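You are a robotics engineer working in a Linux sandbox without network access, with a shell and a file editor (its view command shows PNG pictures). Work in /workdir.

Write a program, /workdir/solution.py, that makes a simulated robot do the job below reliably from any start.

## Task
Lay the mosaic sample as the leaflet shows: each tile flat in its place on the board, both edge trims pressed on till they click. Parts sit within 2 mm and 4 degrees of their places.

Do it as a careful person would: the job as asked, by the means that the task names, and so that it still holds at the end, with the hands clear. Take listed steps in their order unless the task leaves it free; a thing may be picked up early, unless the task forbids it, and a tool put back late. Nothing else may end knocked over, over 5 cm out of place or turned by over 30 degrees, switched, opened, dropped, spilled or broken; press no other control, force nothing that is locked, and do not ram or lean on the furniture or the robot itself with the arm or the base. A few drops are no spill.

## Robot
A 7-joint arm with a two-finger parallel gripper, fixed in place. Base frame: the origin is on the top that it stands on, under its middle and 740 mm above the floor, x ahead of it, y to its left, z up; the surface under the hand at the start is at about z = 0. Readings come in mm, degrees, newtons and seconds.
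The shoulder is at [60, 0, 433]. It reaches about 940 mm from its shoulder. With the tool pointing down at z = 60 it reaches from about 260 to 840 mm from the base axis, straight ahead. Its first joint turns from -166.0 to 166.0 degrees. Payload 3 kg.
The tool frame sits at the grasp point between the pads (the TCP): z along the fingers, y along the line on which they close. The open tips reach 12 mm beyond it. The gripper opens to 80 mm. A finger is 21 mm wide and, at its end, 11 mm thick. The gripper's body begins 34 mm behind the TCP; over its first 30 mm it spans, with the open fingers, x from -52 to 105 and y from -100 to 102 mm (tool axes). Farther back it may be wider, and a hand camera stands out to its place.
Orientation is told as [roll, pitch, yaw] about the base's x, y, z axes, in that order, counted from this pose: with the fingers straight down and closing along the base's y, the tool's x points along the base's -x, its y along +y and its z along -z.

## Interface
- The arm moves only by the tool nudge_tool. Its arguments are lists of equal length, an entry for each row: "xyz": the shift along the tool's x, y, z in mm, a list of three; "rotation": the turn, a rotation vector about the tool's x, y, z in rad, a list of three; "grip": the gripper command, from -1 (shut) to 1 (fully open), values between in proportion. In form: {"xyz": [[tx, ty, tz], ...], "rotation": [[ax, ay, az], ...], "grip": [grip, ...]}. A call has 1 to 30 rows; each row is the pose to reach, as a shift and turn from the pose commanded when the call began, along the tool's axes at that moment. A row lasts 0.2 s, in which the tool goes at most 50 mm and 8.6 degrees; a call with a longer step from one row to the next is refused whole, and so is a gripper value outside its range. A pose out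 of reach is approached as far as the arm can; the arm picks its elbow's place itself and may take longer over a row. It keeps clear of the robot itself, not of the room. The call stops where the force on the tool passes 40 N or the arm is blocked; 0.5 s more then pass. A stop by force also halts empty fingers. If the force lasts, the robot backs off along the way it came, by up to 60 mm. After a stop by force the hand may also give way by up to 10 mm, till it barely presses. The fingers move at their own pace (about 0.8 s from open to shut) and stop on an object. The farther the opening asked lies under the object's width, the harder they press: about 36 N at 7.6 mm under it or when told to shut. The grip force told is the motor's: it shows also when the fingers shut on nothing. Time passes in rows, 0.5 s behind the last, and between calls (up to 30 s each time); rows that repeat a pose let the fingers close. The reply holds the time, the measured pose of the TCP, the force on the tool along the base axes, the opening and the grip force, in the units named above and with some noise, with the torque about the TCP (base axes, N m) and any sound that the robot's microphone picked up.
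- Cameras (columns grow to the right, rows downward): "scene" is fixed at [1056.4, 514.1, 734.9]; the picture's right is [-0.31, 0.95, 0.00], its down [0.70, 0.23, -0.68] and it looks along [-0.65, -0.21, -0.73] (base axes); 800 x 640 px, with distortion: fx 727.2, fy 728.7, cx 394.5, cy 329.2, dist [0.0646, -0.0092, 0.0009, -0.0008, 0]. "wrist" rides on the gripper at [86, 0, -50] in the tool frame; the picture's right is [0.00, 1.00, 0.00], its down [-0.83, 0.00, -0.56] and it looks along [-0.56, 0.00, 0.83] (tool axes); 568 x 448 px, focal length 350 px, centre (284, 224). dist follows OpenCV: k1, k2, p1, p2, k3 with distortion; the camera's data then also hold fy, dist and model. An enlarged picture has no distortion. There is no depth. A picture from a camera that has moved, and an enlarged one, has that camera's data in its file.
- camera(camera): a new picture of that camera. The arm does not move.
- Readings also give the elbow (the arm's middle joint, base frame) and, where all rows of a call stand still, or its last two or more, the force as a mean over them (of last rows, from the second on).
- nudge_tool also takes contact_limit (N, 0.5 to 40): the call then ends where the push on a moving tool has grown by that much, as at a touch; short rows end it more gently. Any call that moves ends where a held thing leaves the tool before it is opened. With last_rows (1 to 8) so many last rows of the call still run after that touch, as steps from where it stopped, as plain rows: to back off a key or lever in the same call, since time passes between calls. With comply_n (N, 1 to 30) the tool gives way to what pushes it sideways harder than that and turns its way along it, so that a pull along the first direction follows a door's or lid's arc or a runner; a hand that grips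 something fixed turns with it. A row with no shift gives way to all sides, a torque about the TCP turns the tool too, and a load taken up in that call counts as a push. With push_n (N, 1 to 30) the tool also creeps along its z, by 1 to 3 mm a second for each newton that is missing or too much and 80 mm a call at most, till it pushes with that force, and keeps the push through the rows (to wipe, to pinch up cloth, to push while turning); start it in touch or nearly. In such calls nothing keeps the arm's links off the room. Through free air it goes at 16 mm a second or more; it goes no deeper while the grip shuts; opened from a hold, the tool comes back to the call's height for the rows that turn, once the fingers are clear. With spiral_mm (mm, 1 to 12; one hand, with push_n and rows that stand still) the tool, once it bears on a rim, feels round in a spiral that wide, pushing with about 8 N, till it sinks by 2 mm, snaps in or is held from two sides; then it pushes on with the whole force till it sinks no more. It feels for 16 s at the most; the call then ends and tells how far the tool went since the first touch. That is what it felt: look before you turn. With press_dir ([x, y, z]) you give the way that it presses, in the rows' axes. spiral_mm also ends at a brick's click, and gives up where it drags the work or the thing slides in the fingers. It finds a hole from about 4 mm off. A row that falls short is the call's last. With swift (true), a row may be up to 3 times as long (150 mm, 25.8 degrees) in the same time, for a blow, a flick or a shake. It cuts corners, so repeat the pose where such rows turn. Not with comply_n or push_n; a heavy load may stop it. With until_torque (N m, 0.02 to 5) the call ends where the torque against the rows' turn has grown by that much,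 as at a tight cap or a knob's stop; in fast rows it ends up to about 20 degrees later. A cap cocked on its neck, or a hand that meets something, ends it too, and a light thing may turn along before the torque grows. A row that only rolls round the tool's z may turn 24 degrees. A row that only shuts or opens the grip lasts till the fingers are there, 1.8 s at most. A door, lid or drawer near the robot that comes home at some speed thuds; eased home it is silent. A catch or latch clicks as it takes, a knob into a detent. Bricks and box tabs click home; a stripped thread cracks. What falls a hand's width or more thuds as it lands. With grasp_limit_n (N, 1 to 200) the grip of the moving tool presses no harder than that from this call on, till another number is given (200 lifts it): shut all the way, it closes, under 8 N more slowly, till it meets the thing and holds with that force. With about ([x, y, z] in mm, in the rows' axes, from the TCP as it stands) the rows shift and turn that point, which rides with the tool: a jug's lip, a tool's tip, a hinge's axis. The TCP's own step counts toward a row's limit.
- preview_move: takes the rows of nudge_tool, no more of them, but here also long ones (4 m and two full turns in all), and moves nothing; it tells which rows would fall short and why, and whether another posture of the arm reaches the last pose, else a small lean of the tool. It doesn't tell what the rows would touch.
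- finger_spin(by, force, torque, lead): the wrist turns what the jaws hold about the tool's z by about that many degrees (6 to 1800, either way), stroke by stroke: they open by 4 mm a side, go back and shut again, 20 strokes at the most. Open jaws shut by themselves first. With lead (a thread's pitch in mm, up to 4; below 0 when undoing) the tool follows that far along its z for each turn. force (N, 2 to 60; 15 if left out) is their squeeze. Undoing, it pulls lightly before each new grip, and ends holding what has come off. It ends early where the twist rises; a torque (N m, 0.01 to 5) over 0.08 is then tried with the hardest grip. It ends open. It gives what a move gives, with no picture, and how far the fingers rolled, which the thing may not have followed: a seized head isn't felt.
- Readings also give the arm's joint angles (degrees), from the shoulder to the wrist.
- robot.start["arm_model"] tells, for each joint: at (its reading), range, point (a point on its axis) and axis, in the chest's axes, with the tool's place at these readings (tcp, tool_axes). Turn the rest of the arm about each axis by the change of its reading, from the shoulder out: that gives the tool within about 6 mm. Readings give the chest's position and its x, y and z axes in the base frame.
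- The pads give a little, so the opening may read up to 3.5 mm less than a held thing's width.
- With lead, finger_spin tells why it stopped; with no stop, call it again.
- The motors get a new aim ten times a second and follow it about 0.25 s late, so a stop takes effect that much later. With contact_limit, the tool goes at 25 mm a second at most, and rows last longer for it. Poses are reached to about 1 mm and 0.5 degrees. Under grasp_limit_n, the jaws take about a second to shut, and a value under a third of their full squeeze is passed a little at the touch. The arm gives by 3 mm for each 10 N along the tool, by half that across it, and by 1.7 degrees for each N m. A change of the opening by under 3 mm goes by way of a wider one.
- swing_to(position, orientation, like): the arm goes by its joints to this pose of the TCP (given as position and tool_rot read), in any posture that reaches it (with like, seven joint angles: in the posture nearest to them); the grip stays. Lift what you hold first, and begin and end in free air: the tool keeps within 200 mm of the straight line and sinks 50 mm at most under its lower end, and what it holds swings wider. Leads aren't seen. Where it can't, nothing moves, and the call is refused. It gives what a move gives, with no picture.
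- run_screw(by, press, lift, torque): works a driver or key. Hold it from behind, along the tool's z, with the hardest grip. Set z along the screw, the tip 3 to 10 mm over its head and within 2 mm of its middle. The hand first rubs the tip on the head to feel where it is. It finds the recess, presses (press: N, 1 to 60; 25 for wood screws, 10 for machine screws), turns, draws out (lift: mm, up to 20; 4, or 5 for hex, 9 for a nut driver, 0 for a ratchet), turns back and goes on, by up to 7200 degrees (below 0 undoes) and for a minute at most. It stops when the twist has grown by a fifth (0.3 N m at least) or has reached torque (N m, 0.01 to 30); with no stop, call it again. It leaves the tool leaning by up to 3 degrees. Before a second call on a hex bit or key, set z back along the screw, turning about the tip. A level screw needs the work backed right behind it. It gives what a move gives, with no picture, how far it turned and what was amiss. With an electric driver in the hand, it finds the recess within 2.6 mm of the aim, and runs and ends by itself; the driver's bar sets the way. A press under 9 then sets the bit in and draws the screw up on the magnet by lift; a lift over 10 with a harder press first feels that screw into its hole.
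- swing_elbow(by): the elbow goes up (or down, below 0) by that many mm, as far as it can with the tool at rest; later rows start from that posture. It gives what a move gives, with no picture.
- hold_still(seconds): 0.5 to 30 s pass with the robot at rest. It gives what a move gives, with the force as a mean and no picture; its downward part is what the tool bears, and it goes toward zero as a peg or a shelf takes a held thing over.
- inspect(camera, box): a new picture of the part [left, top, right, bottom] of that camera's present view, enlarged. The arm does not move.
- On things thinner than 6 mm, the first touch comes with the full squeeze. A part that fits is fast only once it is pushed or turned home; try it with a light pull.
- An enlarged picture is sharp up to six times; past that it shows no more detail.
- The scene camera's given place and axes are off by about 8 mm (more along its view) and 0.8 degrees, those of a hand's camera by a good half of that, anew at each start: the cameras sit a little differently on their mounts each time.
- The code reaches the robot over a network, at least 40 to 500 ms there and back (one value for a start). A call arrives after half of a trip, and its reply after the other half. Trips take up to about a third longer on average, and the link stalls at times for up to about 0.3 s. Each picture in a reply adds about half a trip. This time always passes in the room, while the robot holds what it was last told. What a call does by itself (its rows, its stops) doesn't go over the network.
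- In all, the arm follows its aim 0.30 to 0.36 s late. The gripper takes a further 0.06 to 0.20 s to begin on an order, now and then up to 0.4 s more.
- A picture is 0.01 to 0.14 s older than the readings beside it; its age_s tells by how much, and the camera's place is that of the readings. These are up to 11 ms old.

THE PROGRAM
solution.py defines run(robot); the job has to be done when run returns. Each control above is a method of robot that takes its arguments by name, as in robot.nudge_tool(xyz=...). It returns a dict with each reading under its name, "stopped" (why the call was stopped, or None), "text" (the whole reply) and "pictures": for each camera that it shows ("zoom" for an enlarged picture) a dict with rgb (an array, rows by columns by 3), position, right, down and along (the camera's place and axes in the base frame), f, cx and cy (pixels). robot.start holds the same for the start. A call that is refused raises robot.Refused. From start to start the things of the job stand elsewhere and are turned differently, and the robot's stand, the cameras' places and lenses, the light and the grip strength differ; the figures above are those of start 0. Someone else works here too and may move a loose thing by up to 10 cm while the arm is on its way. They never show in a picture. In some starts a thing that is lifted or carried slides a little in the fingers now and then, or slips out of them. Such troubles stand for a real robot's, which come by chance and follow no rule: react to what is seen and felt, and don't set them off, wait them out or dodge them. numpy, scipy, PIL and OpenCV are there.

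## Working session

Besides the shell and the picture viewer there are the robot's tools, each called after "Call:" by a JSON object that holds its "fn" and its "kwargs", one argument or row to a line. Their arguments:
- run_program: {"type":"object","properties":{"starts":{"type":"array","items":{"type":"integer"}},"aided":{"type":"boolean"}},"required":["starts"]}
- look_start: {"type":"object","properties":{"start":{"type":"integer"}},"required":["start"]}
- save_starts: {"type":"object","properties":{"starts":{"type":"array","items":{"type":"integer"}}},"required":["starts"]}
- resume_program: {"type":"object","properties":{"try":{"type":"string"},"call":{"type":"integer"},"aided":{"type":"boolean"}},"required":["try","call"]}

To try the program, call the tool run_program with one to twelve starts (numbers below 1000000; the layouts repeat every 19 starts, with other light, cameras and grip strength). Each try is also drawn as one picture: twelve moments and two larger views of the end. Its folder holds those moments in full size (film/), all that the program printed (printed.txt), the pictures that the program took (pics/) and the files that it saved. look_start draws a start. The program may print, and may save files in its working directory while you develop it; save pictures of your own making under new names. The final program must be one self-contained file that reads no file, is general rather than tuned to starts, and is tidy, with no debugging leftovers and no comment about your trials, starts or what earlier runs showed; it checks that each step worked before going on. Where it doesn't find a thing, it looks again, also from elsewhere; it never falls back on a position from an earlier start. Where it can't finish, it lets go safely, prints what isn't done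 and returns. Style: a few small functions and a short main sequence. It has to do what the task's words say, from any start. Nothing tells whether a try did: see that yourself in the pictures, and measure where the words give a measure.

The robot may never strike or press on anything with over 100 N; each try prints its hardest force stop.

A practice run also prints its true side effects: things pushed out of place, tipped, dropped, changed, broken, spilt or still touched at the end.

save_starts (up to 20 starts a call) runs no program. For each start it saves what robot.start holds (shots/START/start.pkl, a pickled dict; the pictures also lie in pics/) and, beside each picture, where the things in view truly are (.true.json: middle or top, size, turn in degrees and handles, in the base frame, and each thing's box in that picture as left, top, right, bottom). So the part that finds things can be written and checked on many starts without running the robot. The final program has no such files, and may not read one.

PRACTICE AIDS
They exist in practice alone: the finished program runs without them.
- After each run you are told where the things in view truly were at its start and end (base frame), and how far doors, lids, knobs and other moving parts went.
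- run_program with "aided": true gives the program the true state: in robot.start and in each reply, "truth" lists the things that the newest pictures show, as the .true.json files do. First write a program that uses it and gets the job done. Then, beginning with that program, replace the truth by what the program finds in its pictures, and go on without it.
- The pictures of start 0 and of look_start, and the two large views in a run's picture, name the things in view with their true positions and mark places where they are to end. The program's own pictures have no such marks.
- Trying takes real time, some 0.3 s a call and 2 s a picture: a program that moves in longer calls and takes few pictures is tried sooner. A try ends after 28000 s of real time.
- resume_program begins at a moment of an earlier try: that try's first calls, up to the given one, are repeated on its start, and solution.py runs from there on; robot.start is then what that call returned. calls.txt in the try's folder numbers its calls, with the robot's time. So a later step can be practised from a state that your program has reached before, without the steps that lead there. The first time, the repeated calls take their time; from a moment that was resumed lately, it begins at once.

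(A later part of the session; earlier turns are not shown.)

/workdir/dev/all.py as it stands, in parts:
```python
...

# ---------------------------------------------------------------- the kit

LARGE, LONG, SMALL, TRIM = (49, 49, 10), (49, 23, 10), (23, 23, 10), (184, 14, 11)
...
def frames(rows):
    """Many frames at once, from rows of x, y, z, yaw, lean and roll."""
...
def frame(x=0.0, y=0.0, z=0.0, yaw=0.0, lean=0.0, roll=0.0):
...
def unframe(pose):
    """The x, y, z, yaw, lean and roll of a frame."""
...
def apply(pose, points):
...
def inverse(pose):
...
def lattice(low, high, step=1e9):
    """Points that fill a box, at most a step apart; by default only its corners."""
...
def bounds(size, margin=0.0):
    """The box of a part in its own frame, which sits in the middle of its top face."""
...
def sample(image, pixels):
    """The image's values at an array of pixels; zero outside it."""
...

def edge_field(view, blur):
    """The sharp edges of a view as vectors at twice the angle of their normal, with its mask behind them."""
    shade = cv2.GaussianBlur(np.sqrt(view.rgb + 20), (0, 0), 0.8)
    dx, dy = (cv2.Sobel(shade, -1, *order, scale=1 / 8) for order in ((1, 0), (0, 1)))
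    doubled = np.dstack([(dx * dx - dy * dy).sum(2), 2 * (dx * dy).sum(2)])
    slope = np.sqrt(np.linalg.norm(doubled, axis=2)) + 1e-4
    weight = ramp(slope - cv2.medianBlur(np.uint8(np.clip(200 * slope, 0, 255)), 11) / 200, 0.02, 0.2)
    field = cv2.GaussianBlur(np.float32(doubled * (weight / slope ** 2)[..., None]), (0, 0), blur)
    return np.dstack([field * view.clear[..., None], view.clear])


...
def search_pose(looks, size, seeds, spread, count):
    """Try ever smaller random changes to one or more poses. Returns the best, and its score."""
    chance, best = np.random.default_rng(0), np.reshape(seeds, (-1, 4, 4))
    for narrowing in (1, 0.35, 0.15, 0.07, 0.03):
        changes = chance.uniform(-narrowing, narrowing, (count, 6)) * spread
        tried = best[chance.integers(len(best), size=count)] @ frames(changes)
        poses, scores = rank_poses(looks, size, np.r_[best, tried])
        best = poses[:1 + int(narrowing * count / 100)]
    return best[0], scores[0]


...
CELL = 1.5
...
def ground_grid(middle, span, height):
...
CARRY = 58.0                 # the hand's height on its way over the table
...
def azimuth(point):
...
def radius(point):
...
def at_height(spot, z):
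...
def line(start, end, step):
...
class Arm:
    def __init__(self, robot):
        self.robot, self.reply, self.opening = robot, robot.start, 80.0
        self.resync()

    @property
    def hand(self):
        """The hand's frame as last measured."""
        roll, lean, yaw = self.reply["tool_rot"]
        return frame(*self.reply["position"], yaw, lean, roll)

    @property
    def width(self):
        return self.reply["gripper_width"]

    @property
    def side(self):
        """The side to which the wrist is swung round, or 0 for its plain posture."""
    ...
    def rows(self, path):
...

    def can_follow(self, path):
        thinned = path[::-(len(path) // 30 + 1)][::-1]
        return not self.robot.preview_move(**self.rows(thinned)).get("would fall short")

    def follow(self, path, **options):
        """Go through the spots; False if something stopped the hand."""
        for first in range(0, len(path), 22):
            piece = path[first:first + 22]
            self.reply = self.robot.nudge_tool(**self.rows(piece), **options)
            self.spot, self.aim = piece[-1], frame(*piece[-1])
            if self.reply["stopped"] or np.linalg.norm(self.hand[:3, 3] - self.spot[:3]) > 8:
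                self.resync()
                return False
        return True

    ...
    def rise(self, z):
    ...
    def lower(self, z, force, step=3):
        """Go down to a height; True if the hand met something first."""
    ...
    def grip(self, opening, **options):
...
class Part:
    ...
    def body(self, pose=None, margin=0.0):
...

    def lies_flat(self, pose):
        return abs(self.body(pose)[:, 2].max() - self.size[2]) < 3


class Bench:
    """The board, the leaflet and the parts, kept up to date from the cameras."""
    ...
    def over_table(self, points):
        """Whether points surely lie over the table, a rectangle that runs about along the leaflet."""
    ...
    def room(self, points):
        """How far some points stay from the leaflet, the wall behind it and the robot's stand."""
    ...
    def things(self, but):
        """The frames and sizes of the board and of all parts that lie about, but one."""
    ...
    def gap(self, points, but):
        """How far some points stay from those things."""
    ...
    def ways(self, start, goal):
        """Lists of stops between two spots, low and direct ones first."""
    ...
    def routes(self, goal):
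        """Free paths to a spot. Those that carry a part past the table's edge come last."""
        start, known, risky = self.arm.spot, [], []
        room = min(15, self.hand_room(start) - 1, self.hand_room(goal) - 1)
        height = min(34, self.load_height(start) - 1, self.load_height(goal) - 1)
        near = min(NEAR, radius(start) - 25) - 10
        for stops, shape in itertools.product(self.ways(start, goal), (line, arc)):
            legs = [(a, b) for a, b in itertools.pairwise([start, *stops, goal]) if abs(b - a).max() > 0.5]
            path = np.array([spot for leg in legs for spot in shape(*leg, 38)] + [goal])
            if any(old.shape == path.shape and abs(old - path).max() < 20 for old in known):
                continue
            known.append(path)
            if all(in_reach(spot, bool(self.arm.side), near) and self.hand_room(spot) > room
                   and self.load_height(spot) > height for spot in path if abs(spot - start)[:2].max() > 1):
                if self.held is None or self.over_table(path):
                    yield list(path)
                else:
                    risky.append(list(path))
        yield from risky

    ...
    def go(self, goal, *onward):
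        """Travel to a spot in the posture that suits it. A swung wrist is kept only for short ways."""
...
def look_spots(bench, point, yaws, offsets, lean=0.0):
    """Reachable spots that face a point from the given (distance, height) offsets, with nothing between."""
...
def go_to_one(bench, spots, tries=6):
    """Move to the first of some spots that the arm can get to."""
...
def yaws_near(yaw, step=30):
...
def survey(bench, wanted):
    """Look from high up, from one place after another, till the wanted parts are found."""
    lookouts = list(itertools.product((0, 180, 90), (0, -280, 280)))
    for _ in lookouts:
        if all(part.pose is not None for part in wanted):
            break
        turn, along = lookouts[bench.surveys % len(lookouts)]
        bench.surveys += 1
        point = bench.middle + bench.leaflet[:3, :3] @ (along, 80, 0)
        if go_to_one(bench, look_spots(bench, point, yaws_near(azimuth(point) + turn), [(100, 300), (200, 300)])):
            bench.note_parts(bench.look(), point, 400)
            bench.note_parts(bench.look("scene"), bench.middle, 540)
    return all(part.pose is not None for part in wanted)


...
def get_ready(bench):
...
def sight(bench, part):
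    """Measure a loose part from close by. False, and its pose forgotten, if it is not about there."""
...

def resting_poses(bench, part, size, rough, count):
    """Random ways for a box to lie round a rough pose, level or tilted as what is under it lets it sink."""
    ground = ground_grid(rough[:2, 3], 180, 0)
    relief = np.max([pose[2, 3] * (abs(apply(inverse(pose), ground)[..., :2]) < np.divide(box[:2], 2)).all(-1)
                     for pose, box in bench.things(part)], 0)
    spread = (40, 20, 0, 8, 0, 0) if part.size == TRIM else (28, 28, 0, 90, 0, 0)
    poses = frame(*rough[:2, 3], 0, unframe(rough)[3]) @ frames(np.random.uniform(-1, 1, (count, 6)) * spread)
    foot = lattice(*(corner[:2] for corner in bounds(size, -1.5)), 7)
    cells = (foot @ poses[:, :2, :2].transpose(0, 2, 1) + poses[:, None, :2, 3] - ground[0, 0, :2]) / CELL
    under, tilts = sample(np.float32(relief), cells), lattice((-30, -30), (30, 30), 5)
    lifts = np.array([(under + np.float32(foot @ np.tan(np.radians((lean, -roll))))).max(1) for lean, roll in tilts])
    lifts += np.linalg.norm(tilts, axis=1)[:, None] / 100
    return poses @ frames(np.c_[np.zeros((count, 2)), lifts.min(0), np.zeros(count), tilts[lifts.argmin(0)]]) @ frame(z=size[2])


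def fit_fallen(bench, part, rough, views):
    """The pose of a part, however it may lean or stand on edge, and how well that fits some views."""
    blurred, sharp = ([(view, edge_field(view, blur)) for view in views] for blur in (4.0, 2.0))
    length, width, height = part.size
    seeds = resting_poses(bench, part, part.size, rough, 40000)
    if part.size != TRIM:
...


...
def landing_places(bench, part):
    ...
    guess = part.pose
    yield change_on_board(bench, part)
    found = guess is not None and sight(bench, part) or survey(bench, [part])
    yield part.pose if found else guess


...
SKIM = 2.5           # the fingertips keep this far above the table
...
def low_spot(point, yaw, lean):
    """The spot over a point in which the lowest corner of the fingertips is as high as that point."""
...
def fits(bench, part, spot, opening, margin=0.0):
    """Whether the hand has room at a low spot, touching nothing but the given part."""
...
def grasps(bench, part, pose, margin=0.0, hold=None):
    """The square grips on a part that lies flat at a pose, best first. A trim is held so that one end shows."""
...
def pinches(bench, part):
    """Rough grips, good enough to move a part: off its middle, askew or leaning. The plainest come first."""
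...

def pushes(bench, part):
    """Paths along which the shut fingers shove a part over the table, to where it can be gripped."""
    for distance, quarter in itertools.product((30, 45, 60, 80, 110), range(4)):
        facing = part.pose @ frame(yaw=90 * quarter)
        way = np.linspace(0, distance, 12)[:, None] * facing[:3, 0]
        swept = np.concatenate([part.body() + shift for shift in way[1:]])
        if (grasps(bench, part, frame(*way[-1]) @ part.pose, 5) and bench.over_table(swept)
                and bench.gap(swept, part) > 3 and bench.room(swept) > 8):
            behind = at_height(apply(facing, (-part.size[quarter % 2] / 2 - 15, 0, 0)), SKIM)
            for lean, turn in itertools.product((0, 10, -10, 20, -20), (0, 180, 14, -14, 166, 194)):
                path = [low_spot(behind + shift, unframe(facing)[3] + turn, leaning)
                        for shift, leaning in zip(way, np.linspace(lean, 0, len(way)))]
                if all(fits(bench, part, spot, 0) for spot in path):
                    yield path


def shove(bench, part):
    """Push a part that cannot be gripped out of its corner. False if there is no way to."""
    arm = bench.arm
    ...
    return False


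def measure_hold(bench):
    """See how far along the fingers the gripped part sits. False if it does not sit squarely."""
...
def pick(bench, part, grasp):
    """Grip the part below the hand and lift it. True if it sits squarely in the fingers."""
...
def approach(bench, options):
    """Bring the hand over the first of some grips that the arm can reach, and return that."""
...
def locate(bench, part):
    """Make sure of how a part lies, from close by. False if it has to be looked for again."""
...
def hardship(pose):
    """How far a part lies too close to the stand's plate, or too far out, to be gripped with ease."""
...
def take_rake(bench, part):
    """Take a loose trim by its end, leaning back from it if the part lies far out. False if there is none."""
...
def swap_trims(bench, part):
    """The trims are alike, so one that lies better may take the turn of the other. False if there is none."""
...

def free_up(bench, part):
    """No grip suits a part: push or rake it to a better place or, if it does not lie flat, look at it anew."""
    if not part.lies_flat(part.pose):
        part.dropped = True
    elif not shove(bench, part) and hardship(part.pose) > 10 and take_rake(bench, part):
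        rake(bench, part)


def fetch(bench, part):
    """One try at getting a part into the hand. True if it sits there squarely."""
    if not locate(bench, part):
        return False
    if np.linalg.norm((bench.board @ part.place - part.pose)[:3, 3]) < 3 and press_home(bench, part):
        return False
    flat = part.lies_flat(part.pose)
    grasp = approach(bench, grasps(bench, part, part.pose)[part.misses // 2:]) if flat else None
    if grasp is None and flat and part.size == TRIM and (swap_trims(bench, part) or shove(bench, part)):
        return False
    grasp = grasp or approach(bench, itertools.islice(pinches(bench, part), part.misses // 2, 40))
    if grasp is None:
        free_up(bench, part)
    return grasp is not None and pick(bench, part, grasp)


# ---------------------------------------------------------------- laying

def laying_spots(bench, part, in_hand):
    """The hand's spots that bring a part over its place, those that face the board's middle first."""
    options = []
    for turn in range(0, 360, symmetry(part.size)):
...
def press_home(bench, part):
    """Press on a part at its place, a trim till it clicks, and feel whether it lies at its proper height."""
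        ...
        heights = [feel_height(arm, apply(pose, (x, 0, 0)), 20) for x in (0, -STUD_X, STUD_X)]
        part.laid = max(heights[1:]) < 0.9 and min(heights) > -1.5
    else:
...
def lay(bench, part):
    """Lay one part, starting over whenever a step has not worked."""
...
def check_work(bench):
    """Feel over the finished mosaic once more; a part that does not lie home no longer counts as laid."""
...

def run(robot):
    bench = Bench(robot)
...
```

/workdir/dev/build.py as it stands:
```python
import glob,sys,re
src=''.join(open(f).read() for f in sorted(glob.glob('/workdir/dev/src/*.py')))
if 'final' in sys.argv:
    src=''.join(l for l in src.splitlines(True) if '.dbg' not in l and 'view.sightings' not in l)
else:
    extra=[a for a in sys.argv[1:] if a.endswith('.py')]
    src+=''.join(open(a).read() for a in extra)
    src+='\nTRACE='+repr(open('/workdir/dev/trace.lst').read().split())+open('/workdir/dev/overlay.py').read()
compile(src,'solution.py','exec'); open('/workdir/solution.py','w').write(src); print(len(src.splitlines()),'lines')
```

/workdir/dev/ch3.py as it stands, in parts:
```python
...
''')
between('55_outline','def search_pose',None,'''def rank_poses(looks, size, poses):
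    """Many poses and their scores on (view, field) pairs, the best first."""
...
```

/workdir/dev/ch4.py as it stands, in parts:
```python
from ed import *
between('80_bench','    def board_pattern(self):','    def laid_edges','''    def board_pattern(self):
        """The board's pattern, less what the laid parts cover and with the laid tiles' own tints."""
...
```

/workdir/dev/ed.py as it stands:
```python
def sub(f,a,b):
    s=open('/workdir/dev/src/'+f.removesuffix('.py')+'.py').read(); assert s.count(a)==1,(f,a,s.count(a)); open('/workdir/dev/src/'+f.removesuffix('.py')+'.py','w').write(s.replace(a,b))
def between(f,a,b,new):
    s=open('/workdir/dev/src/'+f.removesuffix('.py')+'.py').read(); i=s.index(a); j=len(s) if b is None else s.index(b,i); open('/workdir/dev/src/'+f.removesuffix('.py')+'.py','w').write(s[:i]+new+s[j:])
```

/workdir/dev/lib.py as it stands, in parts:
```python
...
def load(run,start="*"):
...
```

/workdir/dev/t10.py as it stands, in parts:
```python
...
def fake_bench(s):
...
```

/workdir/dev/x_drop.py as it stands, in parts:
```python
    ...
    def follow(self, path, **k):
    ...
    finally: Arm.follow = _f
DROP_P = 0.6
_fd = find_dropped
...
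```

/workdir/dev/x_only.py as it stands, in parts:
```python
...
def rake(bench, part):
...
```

```bash
cd /workdir/dev; python3 - <<'E'
import pickle,numpy as np
L,C=pickle.load(open('/workdir/runs/042_start115/log.pkl','rb'))
for n,tag,r in C[-7:]: print(n,tag,r)
print(L[-1]['leaflet'][:3,3],L[-1]['board'][:3,3])
E
tail -50 ../runs/042_start115/trace.txt | head -20 | cut -c1-200; grep -l "SWING" /dev/null; python3 - <<'E'
import pickle,glob,numpy as np
n=bad=0
for f in sorted(glob.glob('/workdir/runs/0[34]*/log.pkl')):
    try: L,C=pickle.load(open(f,'rb'))
    except Exception as e: continue
    for k,tag,r in C:
        if tag=='SWING':
            n+=1
            if abs(r['tool_rot'][0])>2 or abs(r['tool_rot'][1])>2: bad+=1; print(f,k,r['position'],r['tool_rot'],r['contact_force'],r['joint angles'])
print(n,bad)
E
```

```text
1567 find_dropped/sight/go {'t': 2803.1, 'position': [441.8, -229.0, 169.8], 'tool_rot': [-0.1, 0.1, 110.4], 'contact_force': [-0.3, -0.3, 0.3], 'moment': [0.0, -0.01, -0.02], 'gripper_width': 79.9, 'joint angles': [-41.9, 15.2, 9.4, 147.2, -7.9, 17.8, -135.7]}
1570 find_dropped/sight/go {'t': 2807.2, 'position': [397.9, -220.7, 169.7], 'tool_rot': [-0.1, 0.0, 50.4], 'contact_force': [0.5, 0.0, -0.2], 'moment': [0.01, 0.0, -0.01], 'gripper_width': 79.9, 'joint angles': [-31.8, 10.8, -1.2, 154.8, 0.8, 14.3, -84.2]}
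1573 find_dropped/sight/go {'t': 2812.9, 'position': [410.7, -144.2, 169.5], 'tool_rot': [-0.2, -0.3, -69.7], 'contact_force': [0.0, -1.6, -0.2], 'moment': [-0.01, 0.01, -0.02], 'gripper_width': 79.9, 'joint angles': [1.0, 9.1, -20.1, 158.9, 12.5, 12.8, 38.6]}
1575 SWING {'t': 2815.6, 'position': [410.7, -144.4, 169.5], 'tool_rot': [0.0, 0.1, -69.6], 'contact_force': [0.4, -0.2, -0.4], 'moment': [0.01, 0.0, -0.01], 'gripper_width': 79.9, 'joint angles': [-8.3, 8.6, -12.0, 159.0, 8.6, 12.8, 41.0]}
1578 find_dropped/survey/go {'t': 2821.9, 'position': [223.5, -289.8, 300.1], 'tool_rot': [-0.2, -0.1, 45.0], 'contact_force': [-0.9, 0.6, 0.6], 'moment': [-0.01, 0.03, -0.04], 'gripper_width': 79.9, 'joint angles': [-17.0, -35.9, -50.3, 164.4, -37.9, 47.0, -78.4]}
1579 find_dropped/survey/go {'t': 2825.0, 'position': [-25.9, -348.5, 299.7], 'tool_rot': [-0.1, 0.0, 44.9], 'contact_force': [0.2, -0.3, -0.9], 'moment': [0.02, 0.01, -0.02], 'gripper_width': 79.9, 'joint angles': [-36.2, -55.8, -72.7, 156.8, -60.4, 65.0, -105.5]}
1581 SWING {'t': 2828.4, 'position': [16.8, -258.5, 334.3], 'tool_rot': [23.6, -6.5, 61.3], 'contact_force': [-0.1, 0.8, -0.3], 'moment': [-0.02, -0.04, 0.01], 'gripper_width': 79.9, 'joint angles': [-43.3, -46.3, -45.3, 162.1, -42.5, 83.6, -118.6]}
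[476.17478433  71.8693789    0.        ] [ 415.26907026 -250.66804775    0.        ]
1510  2695   noted 0 missing (blue long tile gold edge trim)
1511  2695   noted 1 missing (blue long tile gold edge trim)
1516  2706   noted 1 missing (blue long tile gold edge trim)
1517  2706   noted 1 missing (blue long tile gold edge trim)
1521  2716   noted 1 missing (blue long tile gold edge trim)
1522  2716   noted 1 missing (blue long tile gold edge trim)
1527  2724   noted 0 missing (blue long tile gold edge trim)
1528  2724   noted 1 missing (blue long tile gold edge trim)
1531  2731   noted 1 missing (blue long tile gold edge trim)
1532  2731   noted 1 missing (blue long tile gold edge trim)
1535  2737   noted 1 missing (blue long tile gold edge trim)
1536  2737   noted 1 missing (blue long tile gold edge trim)
1536  2737 find_dropped  gold edge trim -> None (err [ -6.77 -32.11  27.36] true on board [11.94 97.38  7.  ]) [13.2]
1544  2756 pick  gold edge trim G[ 426.2 -186.1   44.   170.2    0. ] o28.0 -> False  
1548  2764  change_on_board  gold edge trim -> [ 412.3 -174.4   28.   170.     0.     0. ] 0.43 
1558  2782  fit_freely  gold edge trim [ 412.3 -174.4   28.   170.     0.     0. ] -> ([ 428.2 -184.1   42.5  168.2  -12.1    2.4] 0.25)  [4.7]
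1576  2816  sight  gold edge trim -> False  
1582  2828   noted 0 missing (blue long tile gold edge trim)
1583  2828   noted 1 missing (blue long tile gold edge trim)
1584  2828    REFUSED nudge_tool None [ -43.  -46.  -45.  162.  -42.   84. -119.] row 1 steps farther than a row can; noth
/workdir/runs/042_start115/log.pkl 1581 [16.8, -258.5, 334.3] [23.6, -6.5, 61.3] [-0.1, 0.8, -0.3] [-43.3, -46.3, -45.3, 162.1, -42.5, 83.6, -118.6]
1327 1
```

```bash
cd /workdir/runs; for f in 0[0-3]*/trace.txt; do grep -H "STOP" $f | grep -iv "push on\|touch\|asked" | cut -c1-200; done | head -70
```

```text
013_start1/trace.txt: 275   366   STOP place/go stopped in row 11: the held thing left the tool; the commanded pose is now the measured on (501.40 -263.10 63.30) (-1.10 0.40 0.10) 0.30
013_start3/trace.txt:  99   129   STOP place/go stopped in row 8: the held thing left the tool; the commanded pose is now the measured one (442.30 346.00 63.20) (0.30 -0.70 -0.30) 36.50
015_start1/trace.txt: 287   420  STOP drag the force on the tool changed by as much (342.80 -11.70 21.90) (0.60 0.40 -0.10) 0.20
015_start1/trace.txt: 369   559    STOP find_dropped/sight/go the arm was blocked (350.50 -100.60 168.90) (1.20 0.20 0.20) 36.40
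015_start1/trace.txt: 419   644    STOP find_dropped/sight/go the arm was blocked (328.60 -48.70 169.60) (-0.50 0.00 1.10) 36.50
015_start1/trace.txt: 469   729    STOP find_dropped/sight/go the arm was blocked (upper arm on someth (332.20 -69.30 169.00) (0.00 -0.50 0.40) 37.20
015_start1/trace.txt: 485   760  STOP go the arm was blocked (upper arm on someth (358.60 -19.50 57.50) (1.20 0.10 0.20) 37.20
015_start1/trace.txt: 489   772  STOP pick the arm was blocked (upper arm on someth (355.80 -24.80 38.20) (-0.30 -0.70 0.10) 37.20
015_start1/trace.txt: 521   816    STOP find_dropped/sight/go the arm was blocked (348.20 -113.30 171.60) (0.30 0.50 -1.40) 37.70
015_start1/trace.txt: 539   859  STOP pick the arm was blocked (upper arm on someth (354.90 -21.50 40.70) (0.30 0.20 0.30) 37.70
015_start1/trace.txt: 568   901    STOP find_dropped/sight/go the arm was blocked (354.90 -23.10 95.50) (-0.40 -0.20 -0.70) 37.00
015_start1/trace.txt: 570   903    STOP find_dropped/sight/go the arm was blocked (upper arm on someth (354.00 -22.40 93.40) (-0.30 0.00 -0.10) 37.00
015_start1/trace.txt: 575   909    STOP find_dropped/sight/go the arm was blocked (332.60 -85.10 169.90) (-0.10 -0.80 -0.50) 37.00
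015_start1/trace.txt: 625   996    STOP find_dropped/sight/go the arm was blocked (335.20 -82.20 170.20) (0.50 -0.10 0.10) 37.70
015_start1/trace.txt: 643  1036  STOP pick the arm was blocked (upper arm on someth (352.20 -22.90 30.00) (-0.20 0.40 0.00) 37.70
015_start1/trace.txt: 675  1080    STOP find_dropped/sight/go the arm was blocked (336.20 -86.70 170.00) (0.10 0.00 0.30) 36.70
015_start1/trace.txt: 691  1111  STOP go the arm was blocked (upper arm on someth (351.70 -16.30 95.70) (-0.60 0.50 -0.70) 36.70
015_start1/trace.txt: 693  1121   STOP drag/go the arm was blocked (upper arm on someth (352.20 -15.80 95.40) (0.20 -0.40 0.00) 1.30
015_start1/trace.txt: 695  1140   STOP drag/go the arm was blocked (356.50 -16.20 82.70) (0.70 -0.10 0.80) 0.10
015_start1/trace.txt: 697  1143   STOP drag/go the arm was blocked (upper arm on someth (345.10 -16.80 72.50) (-0.20 0.20 -0.70) 0.10
015_start1/trace.txt: 699  1146   STOP drag/go the arm was blocked (upper arm on someth (349.40 -20.30 68.80) (-0.70 -0.60 0.00) 0.10
015_start1/trace.txt: 701  1150   STOP drag/go the arm was blocked (upper arm on someth (345.70 -17.50 73.30) (-0.40 -0.10 0.70) 0.10
015_start1/trace.txt: 703  1153   STOP drag/go the arm was blocked (upper arm on someth (352.40 -10.60 69.40) (-0.10 0.50 -0.40) 0.10
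015_start1/trace.txt: 705  1156   STOP drag/go the arm was blocked (upper arm on someth (355.90 -16.50 57.90) (-0.90 -0.40 0.10) 0.10
015_start1/trace.txt: 707  1158   STOP drag/go the arm was blocked (upper arm on someth (348.30 -18.30 53.80) (-0.30 0.70 -0.80) 0.10
015_start1/trace.txt: 709  1161   STOP drag/go the arm was blocked (upper arm on someth (351.10 -22.90 53.90) (0.50 -0.30 0.90) 0.10
015_start1/trace.txt: 711  1163   STOP drag/go the arm was blocked (upper arm on someth (351.70 -24.70 56.30) (0.00 -0.70 0.10) 0.10
015_start1/trace.txt: 714  1167  STOP drag the arm was blocked (upper arm on someth (357.40 -15.70 44.30) (0.30 -0.80 0.50) 0.10
015_start1/trace.txt: 717  1172  STOP go the arm was blocked (upper arm on someth (356.10 -17.90 57.90) (0.60 0.60 0.40) 36.80
015_start1/trace.txt: 719  1175   STOP drag/go the arm was blocked (upper arm on someth (351.40 -23.90 53.70) (0.00 -1.00 0.40) 1.10
015_start1/trace.txt: 721  1199   STOP drag/go the arm was blocked (upper arm on someth (347.40 -20.00 56.00) (-0.10 0.40 -0.20) 0.10
015_start1/trace.txt: 723  1202   STOP drag/go the arm was blocked (upper arm on someth (355.60 -17.10 55.90) (0.70 -0.30 0.50) 0.10
015_start1/trace.txt: 725  1204   STOP drag/go the arm was blocked (upper arm on someth (352.90 -13.60 56.70) (-0.10 0.30 -0.30) 0.10
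015_start1/trace.txt: 727  1207   STOP drag/go the arm was blocked (upper arm on someth (352.00 -10.50 47.90) (0.30 0.40 -0.10) 0.10
015_start1/trace.txt: 730  1212  STOP drag the arm was blocked (upper arm on someth (357.10 -17.90 43.10) (0.30 -0.80 0.10) 0.10
015_start1/trace.txt: 733  1216   STOP sight/go the arm was blocked (upper arm on someth (306.80 -36.40 90.90) (-0.60 -0.10 0.80) 0.10
015_start1/trace.txt: 855  1368  STOP drag the force on the tool changed by as much (757.70 -240.70 22.00) (0.80 0.10 0.60) 0.00
015_start1/trace.txt:1560  1532  STOP drag the force on the tool changed by as much (748.50 -255.80 22.20) (0.00 -0.10 -0.60) 0.00
015_start1/trace.txt:1589  1549  STOP drag the force on the tool changed by as much (736.20 -273.50 22.10) (-1.40 0.60 2.90) 0.00
015_start1/trace.txt:1679  1672   STOP sight/go the arm was blocked (upper arm on someth (359.70 -199.40 200.20) (0.80 1.40 -1.40) 0.00
015_start1/trace.txt:1681  1677   STOP sight/go the arm was blocked (upper arm on someth (392.80 -181.90 199.60) (-0.50 0.30 -0.70) 0.00
015_start1/trace.txt:1683  1680   STOP sight/go the arm was blocked (upper arm on someth (394.90 -171.20 199.50) (-0.10 0.30 0.00) 0.00
015_start1/trace.txt:1685  1682   STOP sight/go the arm was blocked (upper arm on someth (397.00 -157.10 199.70) (0.00 0.30 0.30) 0.00
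015_start1/trace.txt:1687  1685   STOP sight/go the arm was blocked (upper arm on someth (405.20 -130.00 200.70) (0.10 -0.10 0.30) 0.00
015_start1/trace.txt:1689  1688   STOP sight/go the arm was blocked (upper arm on someth (409.60 -115.30 200.50) (0.30 0.20 -1.10) 0.00
015_start3/trace.txt: 156   214  STOP drag the force on the tool changed by as much (697.00 473.30 24.00) (0.30 0.40 0.20) 0.20
015_start3/trace.txt: 388   530  STOP drag the force on the tool changed by as much (677.10 523.90 24.90) (0.30 0.30 0.80) 0.10
015_start3/trace.txt: 479   656  STOP drag the force on the tool changed by as much (351.00 452.70 23.00) (-0.70 -1.00 0.60) 0.00
015_start3/trace.txt: 481   660  STOP drag the force on the tool passed its limit a (371.70 445.10 23.00) (0.60 -1.20 0.00) 0.00
015_start7/trace.txt:  48    61  STOP drag the force on the tool changed by as much (208.60 189.80 21.90) (0.50 0.40 0.00) 0.00
015_start7/trace.txt: 392   514  STOP drag the force on the tool changed by as much (640.40 530.70 23.80) (0.30 0.00 -0.30) 0.00
018_start15/trace.txt: 309   418  STOP pick the held thing left the tool (233.50 154.40 57.30) (0.10 -0.30 -0.30) 0.10
018_start15/trace.txt: 571   768  STOP place the force on the tool changed by as much (401.80 277.40 40.40) (-0.10 0.10 0.20) 13.60
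018_start15/trace.txt: 610   828  STOP set_down the force on the tool changed by as much (387.70 337.60 17.90) (-0.60 -0.80 0.40) 13.60
024_start19/trace.txt: 275   206 STOP  the force on the tool changed by as much (235.90 45.30 15.80) (-0.10 0.00 0.80) 22.20
024_start22/trace.txt: 267   388    STOP place/carry/go the held thing left the tool (462.80 269.40 57.70) (-0.90 -0.40 0.60) 25.10
024_start23/trace.txt: 313   500  STOP set_down the force on the tool changed by as much (236.30 -271.40 16.80) (0.50 0.10 -0.30) 22.50
024_start23/trace.txt: 521   823   STOP place/thread_on the force on the tool changed by as much (466.40 -309.30 39.40) (-0.50 0.20 0.40) 13.90
024_start24/trace.txt: 330   489  STOP set_down the force on the tool changed by as much (133.20 -291.90 16.80) (0.20 -0.10 0.80) 22.20
024_start24/trace.txt: 419   645   STOP survey/go the arm was blocked (upper arm on someth (365.00 -211.70 300.70) (0.20 0.90 0.80) 65.50
024_start24/trace.txt: 421   656   STOP survey/go the arm was blocked (upper arm on someth (380.90 -197.80 301.70) (-0.30 0.00 0.20) 65.50
024_start24/trace.txt: 840  1364   STOP survey/go the arm was blocked (upper arm on someth (364.60 -214.10 300.40) (0.30 -0.20 0.90) 37.00
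024_start24/trace.txt: 842  1372   STOP survey/go the arm was blocked (upper arm on someth (375.30 -203.50 300.90) (1.00 -0.10 0.30) 37.00
024_start25/trace.txt: 625   898 STOP  the force on the tool changed by as much (174.50 259.50 16.50) (0.10 0.30 0.00) 13.30
024_start26/trace.txt: 132   146  STOP set_down the force on the tool changed by as much (183.60 316.50 15.10) (1.00 0.90 0.00) 22.20
024_start35/trace.txt: 176   280  STOP set_down the force on the tool changed by as much (325.40 146.40 16.50) (0.20 0.30 0.70) 22.40
024_start35/trace.txt: 570   813    STOP place/press_home/feel_height the force on the tool passed its limit a (368.10 26.10 39.20) (0.60 0.30 1.30) 0.00
027_start38/trace.txt: 163   229  STOP set_down the force on the tool changed by as much (438.00 111.90 15.80) (-0.10 -0.40 0.30) 22.30
027_start38/trace.txt: 221   300  STOP set_down the force on the tool changed by as much (438.00 110.60 15.50) (0.00 -0.30 0.30) 21.80
027_start38/trace.txt: 252   337  STOP set_down the force on the tool changed by as much (435.90 97.90 15.40) (-0.10 -0.70 0.30) 22.40
```

```bash
cd /workdir/runs; for f in 0[0-3]*/trace.txt 04[01]*/trace.txt; do grep -H "held thing left" $f | sed 's/stopped in.*tool;[^(]*//; s/the held thing left the tool//' | cut -c1-130; done | head -40; echo; grep -H "passed its limit" 02[4-9]*/trace.txt 0[34]*/trace.txt | cut -c1-190
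```

```text
013_start1/trace.txt: 275   366   STOP place/go (501.40 -263.10 63.30) (-1.10 0.40 0.10) 0.30
013_start3/trace.txt:  99   129   STOP place/go (442.30 346.00 63.20) (0.30 -0.70 -0.30) 36.50
018_start15/trace.txt: 309   418  STOP pick  (233.50 154.40 57.30) (0.10 -0.30 -0.30) 0.10
024_start22/trace.txt: 267   388    STOP place/carry/go  (462.80 269.40 57.70) (-0.90 -0.40 0.60) 25.10
027_start56/trace.txt: 457   778    STOP place/carry/go  (539.50 -43.90 58.50) (-0.60 -1.10 0.10) 0.00
033_start64/trace.txt: 616   840    STOP place/carry/go  (427.90 319.40 58.30) (0.00 -0.10 1.10) 0.20
033_start65/trace.txt:  86   147  STOP pick  (176.80 156.90 33.40) (0.40 0.50 -1.20) 11.50
033_start71/trace.txt: 257   324    STOP place/carry/go  (211.50 -392.30 57.30) (0.30 0.00 0.10) 30.70
033_start73/trace.txt: 574   858  STOP pick  (748.70 36.90 59.20) (0.40 1.10 -0.10) 0.10
035_start80/trace.txt: 203   304   STOP sight/go  (639.10 -344.50 58.00) (-0.30 0.70 -0.90) 0.00
035_start80/trace.txt: 351   539   STOP sight/go  (643.80 -307.30 57.60) (-1.10 0.80 -1.50) 0.20
035_start80/trace.txt: 366   559    STOP place/carry/go  (399.40 -329.50 59.20) (0.40 -0.20 -0.30) 0.10
035_start89/trace.txt:  81   116  STOP pick  (688.30 317.80 59.10) (0.50 -0.40 0.70) 0.00
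037_start80/trace.txt: 247   324  STOP pick  (349.10 -249.70 58.30) (-0.20 1.00 0.30) 18.70
037_start80/trace.txt: 288   377  STOP pick  (348.70 -250.90 55.80) (0.10 0.90 0.70) 30.30
037_start80/trace.txt: 363   484  STOP pick  (699.90 -238.20 58.30) (-0.40 0.00 1.00) 0.20
037_start80/trace.txt: 732   985    STOP place/carry/go  (601.60 -193.10 57.40) (-0.20 0.70 0.60) 0.00
039_start108/trace.txt: 256   399    STOP place/carry/go  (729.30 232.10 57.60) (0.50 0.30 -0.30) 13.70
039_start109/trace.txt:  56    74    STOP place/carry/go  (28.50 -397.50 56.80) (-0.10 -0.20 0.80) 0.10
039_start109/trace.txt: 281   389  STOP pick  (250.10 -373.30 58.00) (0.40 -0.40 -0.40) 19.10

024_start35/trace.txt: 570   813    STOP place/press_home/feel_height the force on the tool passed its limit a (368.10 26.10 39.20) (0.60 0.30 1.30) 0.00
027_start38/trace.txt:1364  1850    STOP place/press_home/feel_height the force on the tool passed its limit a (430.10 181.10 40.10) (0.20 -1.10 0.80) 0.40
042_start112/trace.txt: 836  1194  STOP pick the force on the tool passed its limit a (569.30 -193.00 40.10) (-1.80 0.20 5.70) 0.20
042_start116/trace.txt:1332  1907    STOP check_work/press_home/feel_height the force on the tool passed its limit a (508.80 -149.10 34.30) (0.10 1.40 0.10) 0.00grep: 04[01]*/trace.txt: No such file or directory
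```

```bash
cd /workdir/dev; cat > ch5.py <<'E'
from ed import *
# resting poses
between('85_look','def resting_poses','def fit_fallen','''def resting_poses(bench, part, size, rough, count):
    """Random ways for a box to lie round a rough pose, level or tilted as what is under it lets it sink."""
    ground = ground_grid(rough[:2, 3], 180, 0)
    relief = np.max([pose[2, 3] * (abs(apply(inverse(pose), ground)[..., :2]) < np.divide(box[:2], 2)).all(-1)
                     for pose, box in bench.things(part)], 0)
    spread = (40, 20, 0, 8, 0, 0) if part.size == TRIM else (22, 22, 0, 90, 0, 0)
    poses = frame(*rough[:2, 3], 0, unframe(rough)[3]) @ frames(CHANCE.uniform(-1, 1, (count, 6)) * spread)
    foot = lattice(*(corner[:2] for corner in bounds(size, -1.5)), 7)
    cells = (foot @ poses[:, :2, :2].transpose(0, 2, 1) + poses[:, None, :2, 3] - ground[0, 0, :2]) / CELL
    under, tilts = sample(np.float32(relief), cells), lattice((-30, -30), (30, 30), 5)
    lifts = np.array([(under + np.float32(foot @ np.tan(np.radians((lean, -roll))))).max(1) for lean, roll in tilts])
    lifts += np.linalg.norm(tilts, axis=1)[:, None] / 100
    seats = np.c_[np.zeros((count, 2)), lifts.min(0), np.zeros(count), tilts[lifts.argmin(0)]]
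    return poses @ frames(seats) @ frame(z=size[2])


''')
sub('55_outline','''def edge_field(''','''CHANCE = np.random.default_rng(0)


def edge_field(''')
sub('55_outline','''    chance, best = np.random.default_rng(0), np.reshape(seeds, (-1, 4, 4))''','''    best = np.reshape(seeds, (-1, 4, 4))''')
sub('55_outline','chance.uniform','CHANCE.uniform'); sub('55_outline','chance.integers','CHANCE.integers')
sub('85_look','''    found = guess is not None and sight(bench, part) or survey(bench, [part])
    yield part.pose if found else guess
''','''    if guess is not None and sight(bench, part) or survey(bench, [part]):
        yield part.pose
    yield guess
''')
sub('90_job','min(heights) > -1.5','min(heights) > -0.5')
# levelling
sub('70_arm','''        """Go through the spots; False if something stopped the hand."""
''','''        """Go through the spots; False if something stopped the hand."""
        self.level()
''')
sub('70_arm','''    def can_follow(self, path):''','''    def level(self):
        """Take out the sideways tilt in which a stop may leave the hand."""
        if abs(unframe(self.aim)[5]) > 3:
            path = line(np.r_[self.spot, unframe(self.aim)[5]], np.r_[self.spot, 0], 30)
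            self.reply, self.aim = self.robot.nudge_tool(**self.rows(path)), frame(*self.spot)

    def can_follow(self, path):''')
sub('80_bench','''        for stops, shape in itertools.product(self.ways(start, goal), (line, arc)):''','''        shapes = (arc, line) if max(start[2], goal[2]) > 280 else (line, arc)
        for stops, shape in itertools.product(self.ways(start, goal), shapes):''')
sub('85_look','''        if go_to_one(bench, look_spots(bench, point, yaws_near(azimuth(point) + turn), [(100, 300), (200, 300)])):
''','''        spots = look_spots(bench, point, yaws_near(azimuth(point) + turn), [(100, 300), (200, 300), (280, 300)])
        if go_to_one(bench, (spot for spot in spots if radius(spot) > 380)):
''')
between('90_job','def run(robot):',None,'''def lay_mosaic(bench):
    get_ready(bench)
    for _ in range(3):
        for part in bench.parts:
            if not part.laid:
                lay(bench, part)
        check_work(bench)
        if all(part.laid for part in bench.parts):
            return


def run(robot):
    bench = Bench(robot)
    for step in (lay_mosaic, stand_clear):
        try:
            step(bench)
        except (Trouble, robot.Refused) as trouble:
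            print("Stopped:", trouble)
    left = [str(part) for part in bench.parts if not part.laid]
    print("Not laid: " + ", ".join(left) if left else "All tiles and both trims are laid.")
''')
between('90_job','def pushes(','def shove(','''def pushes(bench, part):
    """Paths along which the shut fingers shove a part over the table, to where it can be gripped."""
    clearance = min(3, bench.gap(part.body(), part) - 1)
    for distance, quarter in itertools.product((30, 45, 60, 80, 110, 140, 180), range(4)):
        facing = part.pose @ frame(yaw=90 * quarter)
        way = np.linspace(0, distance, 12)[:, None] * facing[:3, 0]
        swept = np.concatenate([part.body() + shift for shift in way[1:]])
        if (grasps(bench, part, frame(*way[-1]) @ part.pose, 5) and bench.over_table(swept)
                and bench.gap(swept, part) > clearance and bench.room(swept) > 8):
            for aside, lean, turn in itertools.product((0, 7, -7), (0, 10, -10, 20, -20), (0, 180, 14, -14, 166, 194)):
                behind = at_height(apply(facing, (-part.size[quarter % 2] / 2 - 15, aside, 0)), SKIM)
                path = [low_spot(behind + shift, unframe(facing)[3] + turn, leaning)
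                        for shift, leaning in zip(way, np.linspace(lean, 0, len(way)))]
                if all(fits(bench, part, spot, 0) for spot in path):
                    yield path


''')
E
python3 ch5.py; python3 build.py; cat t11.py; cat > t17.py <<'E'
from t10 import *
for s in (0,3,5,8,11,16):
  for (x,y,yaw) in ((-12,72,0),(10,-71,1),(-30,78,4),(0,85,-8)):
    b=fake_bench(s)
    for p in b.parts[:10]: p.laid=True; p.pose=b.board@p.place
    p=b.parts[10]; p.pose=b.board@frame(x,y,11,yaw); t=time.time()
    g=grasps(b,p,p.pose); pu=next(pushes(b,p),None) if not g else None
    pi=next(pinches(b,p),None) if not g and pu is None else None
    print(s,(x,y,yaw),'gap %.1f'%b.gap(p.body(),p),len(g),None if pu is None else (apply(inverse(p.pose),pu[0][:3])[:2].round(),np.linalg.norm(pu[-1][:2]-pu[0][:2]).round()),pi is not None,'%.1f'%(time.time()-t))
E
python3 t17.py; python3 d2.py
```

```text
1799 lines
from t10 import *
for s in map(int,sys.argv[1:]) if sys.argv[1:] else range(19):
    b=fake_bench(s); out=[]
    print(s,'wall from shoulder %.0f'%(LEAFLET_DEPTH+30-apply(inverse(b.leaflet),SHOULDER)[1]))
    for i,p in enumerate(b.parts):
        if not grasps(b,p,p.pose):
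            t=time.time(); G=list(itertools.islice(pinches(b,p),8)); c=p.pose[:3,3]
            if G:
                g=G[0]; q=unframe(inverse(p.pose)@frame(*g.spot)); res='pinch n%d off %s twist %.0f lean %.0f rel %.0f open %.0f room %.0f'%(len(G),q[:2].round(),wrap(q[3],90),g.spot[4],g.spot[3]-azimuth(g.spot),g.opening,b.hand_room(g.spot))
                old=b.arm.spot,b.arm.reply; b.arm.spot=at_height(g.spot,CARRY); b.arm.reply=dict(gripper_width=g.opening-14); b.held=p; b.in_hand=inverse(frame(*g.spot))@p.pose
                f=next(free_patches(b),None); res+=' NOROOM' if f is None else ' -> %s r%.0f dyaw %.0f'%((f[1][:2,3]-c[:2]).round(),radius(f[1][:3,3]),f[0][3]-g.spot[3])
                b.held=None; b.arm.spot,b.arm.reply=old
            else:
                P=list(itertools.islice(pushes(b,p),4)); res='push n%d lean %.0f d %.0f'%(len(P),P[0][0][4],np.linalg.norm(P[0][-1][:2]-P[0][0][:2])) if P else 'NONE'
            print('  ',i,p,c[:2].round(),'r%.0f'%radius(c),res,'%.1fs'%(time.time()-t))
        p.laid=True; p.pose=b.board@p.place
0 (-12, 72, 0) gap 2.3 0 None False 10.0
0 (10, -71, 1) gap 1.0 0 None False 12.0
0 (-30, 78, 4) gap 1.9 0 (array([107.,   7.]), np.float64(110.0)) False 1.3
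0 (0, 85, -8) gap 2.6 0 None True 2.4
3 (-12, 72, 0) gap 2.3 0 None False 12.4
3 (10, -71, 1) gap 1.0 0 None False 11.2
3 (-30, 78, 4) gap 1.9 0 (array([107.,   7.]), np.float64(110.0)) False 2.1
3 (0, 85, -8) gap 2.6 0 None True 3.5
5 (-12, 72, 0) gap 2.3 0 None False 8.8
5 (10, -71, 1) gap 1.0 0 None False 7.4
5 (-30, 78, 4) gap 1.9 0 (array([107.,   7.]), np.float64(110.0)) False 1.8
5 (0, 85, -8) gap 2.6 0 None True 3.1
8 (-12, 72, 0) gap 2.3 0 None False 11.0
8 (10, -71, 1) gap 1.0 0 None False 8.6
8 (-30, 78, 4) gap 1.9 0 (array([107.,   7.]), np.float64(110.0)) False 1.7
8 (0, 85, -8) gap 2.6 0 None True 3.3
11 (-12, 72, 0) gap 2.3 0 None False 8.9
11 (10, -71, 1) gap 1.0 0 None False 8.2
11 (-30, 78, 4) gap 1.9 0 (array([107.,   7.]), np.float64(110.0)) False 1.8
11 (0, 85, -8) gap 2.6 0 None True 3.0
16 (-12, 72, 0) gap 2.3 0 None False 8.5
16 (10, -71, 1) gap 1.0 0 None False 11.8
16 (-30, 78, 4) gap 1.9 0 None False 8.3
16 (0, 85, -8) gap 2.6 0 None True 1.1
7 blue long tile rough off [-13.  31.] err 52.5 score 0.42 tilt 0 z 5.0
8 white long tile rough off [15. 16.] err 3.4 score 0.38 tilt 90 z 12.0
9 blue large tile rough off [83. 18.] err 79.7 score 0.33 tilt 5 z 23.0
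10 teal long tile rough off [-56. -69.] err 92.1 score 0.29 tilt 0 z 5.0
12 black long tile rough off [ -12. -195.] err 213.3 score 0.36 tilt 0 z 5.0
14 white long tile rough off [  33. -106.] err 128.8 score 0.34 tilt 0 z 5.0
24 black small tile rough off [ 2. -1.] err 1.0 score 0.37 tilt 0 z 21.0
27 gold edge trim rough off [-14. -11.] err 9.6 score 0.42 tilt 180 z 6.0
29 grey long tile rough off [-57.  41.] err 58.8 score 0.33 tilt 0 z 31.0
37 gold edge trim rough off [-13. -10.] err 7.6 score 0.43 tilt 180 z 6.0
39 gold edge trim rough off [  28. -111.] err 138.3 score 0.31 tilt 180 z 6.0
44 black long tile rough off [ 1. -1.] err 2.0 score 0.37 tilt 5 z 23.0
43 bad 10 median err 0.2 3.3s each
```

```bash
cd /workdir/dev; cat > ch6.py <<'E'
from ed import *
sub('90_job','''            for aside, lean, turn in itertools.product((0, 7, -7), (0, 10, -10, 20, -20), (0, 180, 14, -14, 166, 194)):
''','''            turns = (0, 180, 14, -14, 166, 194, 90, -90)
            for aside, lean, turn in itertools.product((0, 7, -7), (0, 10, -10, 20, -20), turns):
''')
E
python3 ch6.py; python3 build.py; python3 t17.py | head -12
```

```text
1800 lines
0 (-12, 72, 0) gap 2.3 0 (array([-107.,    7.]), np.float64(140.0)) False 1.1
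0 (10, -71, 1) gap 1.0 0 (array([-107.,   -7.]), np.float64(110.0)) False 0.6
0 (-30, 78, 4) gap 1.9 0 (array([107.,  -0.]), np.float64(110.0)) False 1.0
0 (0, 85, -8) gap 2.6 0 (array([107.,   7.]), np.float64(60.0)) False 0.9
3 (-12, 72, 0) gap 2.3 0 (array([-107.,    7.]), np.float64(140.0)) False 2.0
3 (10, -71, 1) gap 1.0 0 (array([-107.,   -7.]), np.float64(110.0)) False 1.8
3 (-30, 78, 4) gap 1.9 0 (array([107.,  -0.]), np.float64(110.0)) False 2.0
3 (0, 85, -8) gap 2.6 0 (array([107.,   7.]), np.float64(60.0)) False 1.5
5 (-12, 72, 0) gap 2.3 0 None False 9.1
5 (10, -71, 1) gap 1.0 0 (array([-107.,   -7.]), np.float64(140.0)) False 1.1
5 (-30, 78, 4) gap 1.9 0 (array([107.,   0.]), np.float64(110.0)) False 1.8
5 (0, 85, -8) gap 2.6 0 (array([107.,   7.]), np.float64(60.0)) False 1.6
```

```bash
cd /workdir/dev; cat > ch7.py <<'E'
from ed import *
between('90_job','def shove(','def measure_hold','''def tippings(bench, part):
    """Paths along which the shut fingers tip over a tile that stands on its edge."""
    top = at_height(part.body().mean(0), part.body()[:, 2].max() - 6)
    for side, turn in itertools.product((-1, 1), (0, 180, 90, -90)):
        yaw = np.degrees(np.arctan2(*side * part.pose[1::-1, 2]))
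        path = [low_spot(top + step * frame(yaw=yaw)[:3, 0], yaw + turn, 0) for step in range(-24, 4, 3)]
        if all(fits(bench, part, spot, 0) for spot in path):
            yield path


def shove(bench, part, paths):
    """Push a part along the first of some paths that the arm can follow. False if there is none."""
    arm = bench.arm
    arm.opening = 0
    for path in itertools.islice(paths, 10):
        if bench.go(at_height(path[0], path[0][2] + 20), *path):
            arm.grip(0)
            if not arm.lower(path[0][2], 4):
                arm.follow(path, contact_limit=8)
                part.pose = frame(*(arm.spot - path[0])[:2]) @ part.pose
            arm.rise(CARRY)
            return True
    return False


''')
between('90_job','def free_up(','# ------','''def free_up(bench, part):
    """No grip suits a part: push or rake it to a better place or, if it does not lie flat, look at it anew."""
    if not part.lies_flat(part.pose):
        part.dropped = True
        if part.on_edge:
            shove(bench, part, tippings(bench, part))
    elif not shove(bench, part, pushes(bench, part)) and hardship(part.pose) > 10 and take_rake(bench, part):
        rake(bench, part)


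def fetch(bench, part):
    """One try at getting a part into the hand. True if it sits there squarely."""
    if not locate(bench, part):
        return False
    if np.linalg.norm((bench.board @ part.place - part.pose)[:3, 3]) < 3 and press_home(bench, part):
        return False
    flat = part.lies_flat(part.pose)
    grasp = approach(bench, grasps(bench, part, part.pose)[part.misses // 2:]) if flat else None
    if grasp is None and flat and part.size == TRIM:
        if swap_trims(bench, part) or shove(bench, part, pushes(bench, part)):
            return False
    if grasp is None and not part.on_edge:
        grasp = approach(bench, itertools.islice(pinches(bench, part), part.misses // 2, 40))
    if grasp is None:
        free_up(bench, part)
    return grasp is not None and pick(bench, part, grasp)


''')
sub('80_bench','''    def lies_flat(self, pose):''','''    @property
    def on_edge(self):
        return abs(self.pose[2, 2]) < 0.5

    def lies_flat(self, pose):''')
E
python3 ch7.py; python3 build.py x_drop.py; cat > t18.py <<'E'
from t10 import *
b=fake_bench(3)
for p in b.parts[:4]: p.laid=True; p.pose=b.board@p.place
for k,(x,y,z,yaw) in ((4,(0,90,24.5,10)),(5,(40,0,16+11.5,50)),(6,(-30,75,11.5,0))):
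    p=b.parts[k]; old=p.pose; p.pose=b.board@frame(x,y,z,yaw,0,90)@frame(z=5)
    print(p,p.on_edge,p.body()[:,2].min().round(),[apply(inverse(b.board),np.array(q)[[0,-1],:3]).round().tolist() for q in tippings(b,p)][::4]); p.pose=old
E
python3 t18.py; python3 t11.py 16; python3 t15.py | tail -5; cat x_off.py x_thr.py x_only.py | head -40
```

```text
1842 lines
white large tile True 0.0 [[[4.0, 66.0, 55.0], [-1.0, 93.0, 55.0]], [[-4.0, 114.0, 55.0], [1.0, 87.0, 55.0]]]
grey long tile True 16.0 [[[58.0, -15.0, 45.0], [38.0, 2.0, 45.0]], [[22.0, 15.0, 45.0], [42.0, -2.0, 45.0]]]
blue small tile True 0.0 [[[-30.0, 99.0, 29.0], [-30.0, 72.0, 29.0]]]
16 wall from shoulder 519
   0 white long tile [222. -13.] r163 pinch n8 off [0. 0.] twist 15 lean 0 rel 164 open 67 room 10 -> [320.   0.] r482 dyaw 3 1.0s
   2 teal long tile [179. 125.] r173 pinch n8 off [-0.  0.] twist 0 lean -25 rel 139 open 37 room 8 -> [300. 100.] r476 dyaw -18 2.1s
   7 black long tile [247. 225.] r293 pinch n8 off [ 0. -0.] twist 10 lean 0 rel 82 open 66 room 6 -> [60. -0.] r334 dyaw -8 0.2s
9 black small tile [760. 580.] pinches 0 1.2s end grips [2, 2]
    [726. 435.  41.  65. -13.] [653. 469.  41.  85. -13.] roll 32 47 -> [652. 614.] (0, 0) 1.5s
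    [506. 644.  41.  -0. -13.] [506. 564.  41. -20. -13.] roll -55 -72 -> [637. 502.] (6, 3) 0.4s
11 white long tile [135. -60.] pinches 0 1.3s end grips [4, 0]
    [ 198. -198.   38.  130.    7.] [ 258. -144.   38.  110.    7.] roll 185 146 -> [231.   1.] (0, 3) 1.1s

_carry0 = carry; _RNG = np.random.default_rng(); _SEEN = set()
def carry(bench, part):
    spot = _carry0(bench, part)
    if spot is not None and part.size != TRIM and id(part) not in _SEEN:
        _SEEN.add(id(part)); d = np.r_[apply(frame(yaw=_RNG.uniform(0, 360)), (_RNG.uniform(1.2, 2.6), 0, 0)), _RNG.normal(), 0]
        say('OFFSET', apply(frame(yaw=-unframe(bench.board)[3]), d[:3])[:2], d[3]); spot = spot + d
    return spot

_lay0 = lay
def lay(bench, part):
    if part.size == TRIM or part in bench.parts[4:6]: _lay0(bench, part)
def check_work(bench): raise Trouble('dev end')
_thr = thread_on
def thread_on(arm, spot):
    out = []
    for dx, dy in [(4,0),(-4,0),(3,0),(-3,0),(2,0),(-2,0),(1,0),(-1,0),(0,2),(0,-2),(0,1),(0,-1),(0,0)]:
        arm.settle(at_height(spot, RELEASE + 4) + np.r_[frame(*spot)[:3, :2] @ (dx, dy), 0, 0], (0.4, 0.35, 0.5))
        r = arm.lower(RELEASE - 2.5, 8, 1); out.append('%d,%d:%.1f%s' % (dx, dy, arm.hand[2, 3], 'S' * r))
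    print(' '.join(out))

_lay0 = lay
def lay(bench, part):
    if part.size != TRIM and (part.pose is None or box_distance(part.pose[:2, 3], STAND[0][0][:2], STAND[0][1][:2]) < 28 or part is bench.parts[0]):
        _lay0(bench, part)
def check_work(bench): raise Trouble('dev end')
_rake0 = rake
def rake(bench, part):
    bench.look(); bench.look('scene')
    _f = Arm.follow
    def follow(self, path, **k):
        r = _f(self, path, **k)
        if k.get('contact_limit') and self.spot[2] < 60: bench.look(); bench.look('scene')
        return r
    Arm.follow = follow
    try: _rake0(bench, part)
    finally: Arm.follow = _f
```

```bash
cd /workdir/dev; sed -i 's/^DROP_P = 0.6/DROP_P = 0.45/' x_drop.py; python3 build.py x_drop.py; python3 lint.py | tail
```

```text
1842 lines
unused attr __wrapped__
long find_pattern 29
unused local leaflet_edges eye
long match_edges 31
long fit_edges 27
long find_tiles 36
long find_trims 31
long sight 27
unused local lay n
max line 355 12
```

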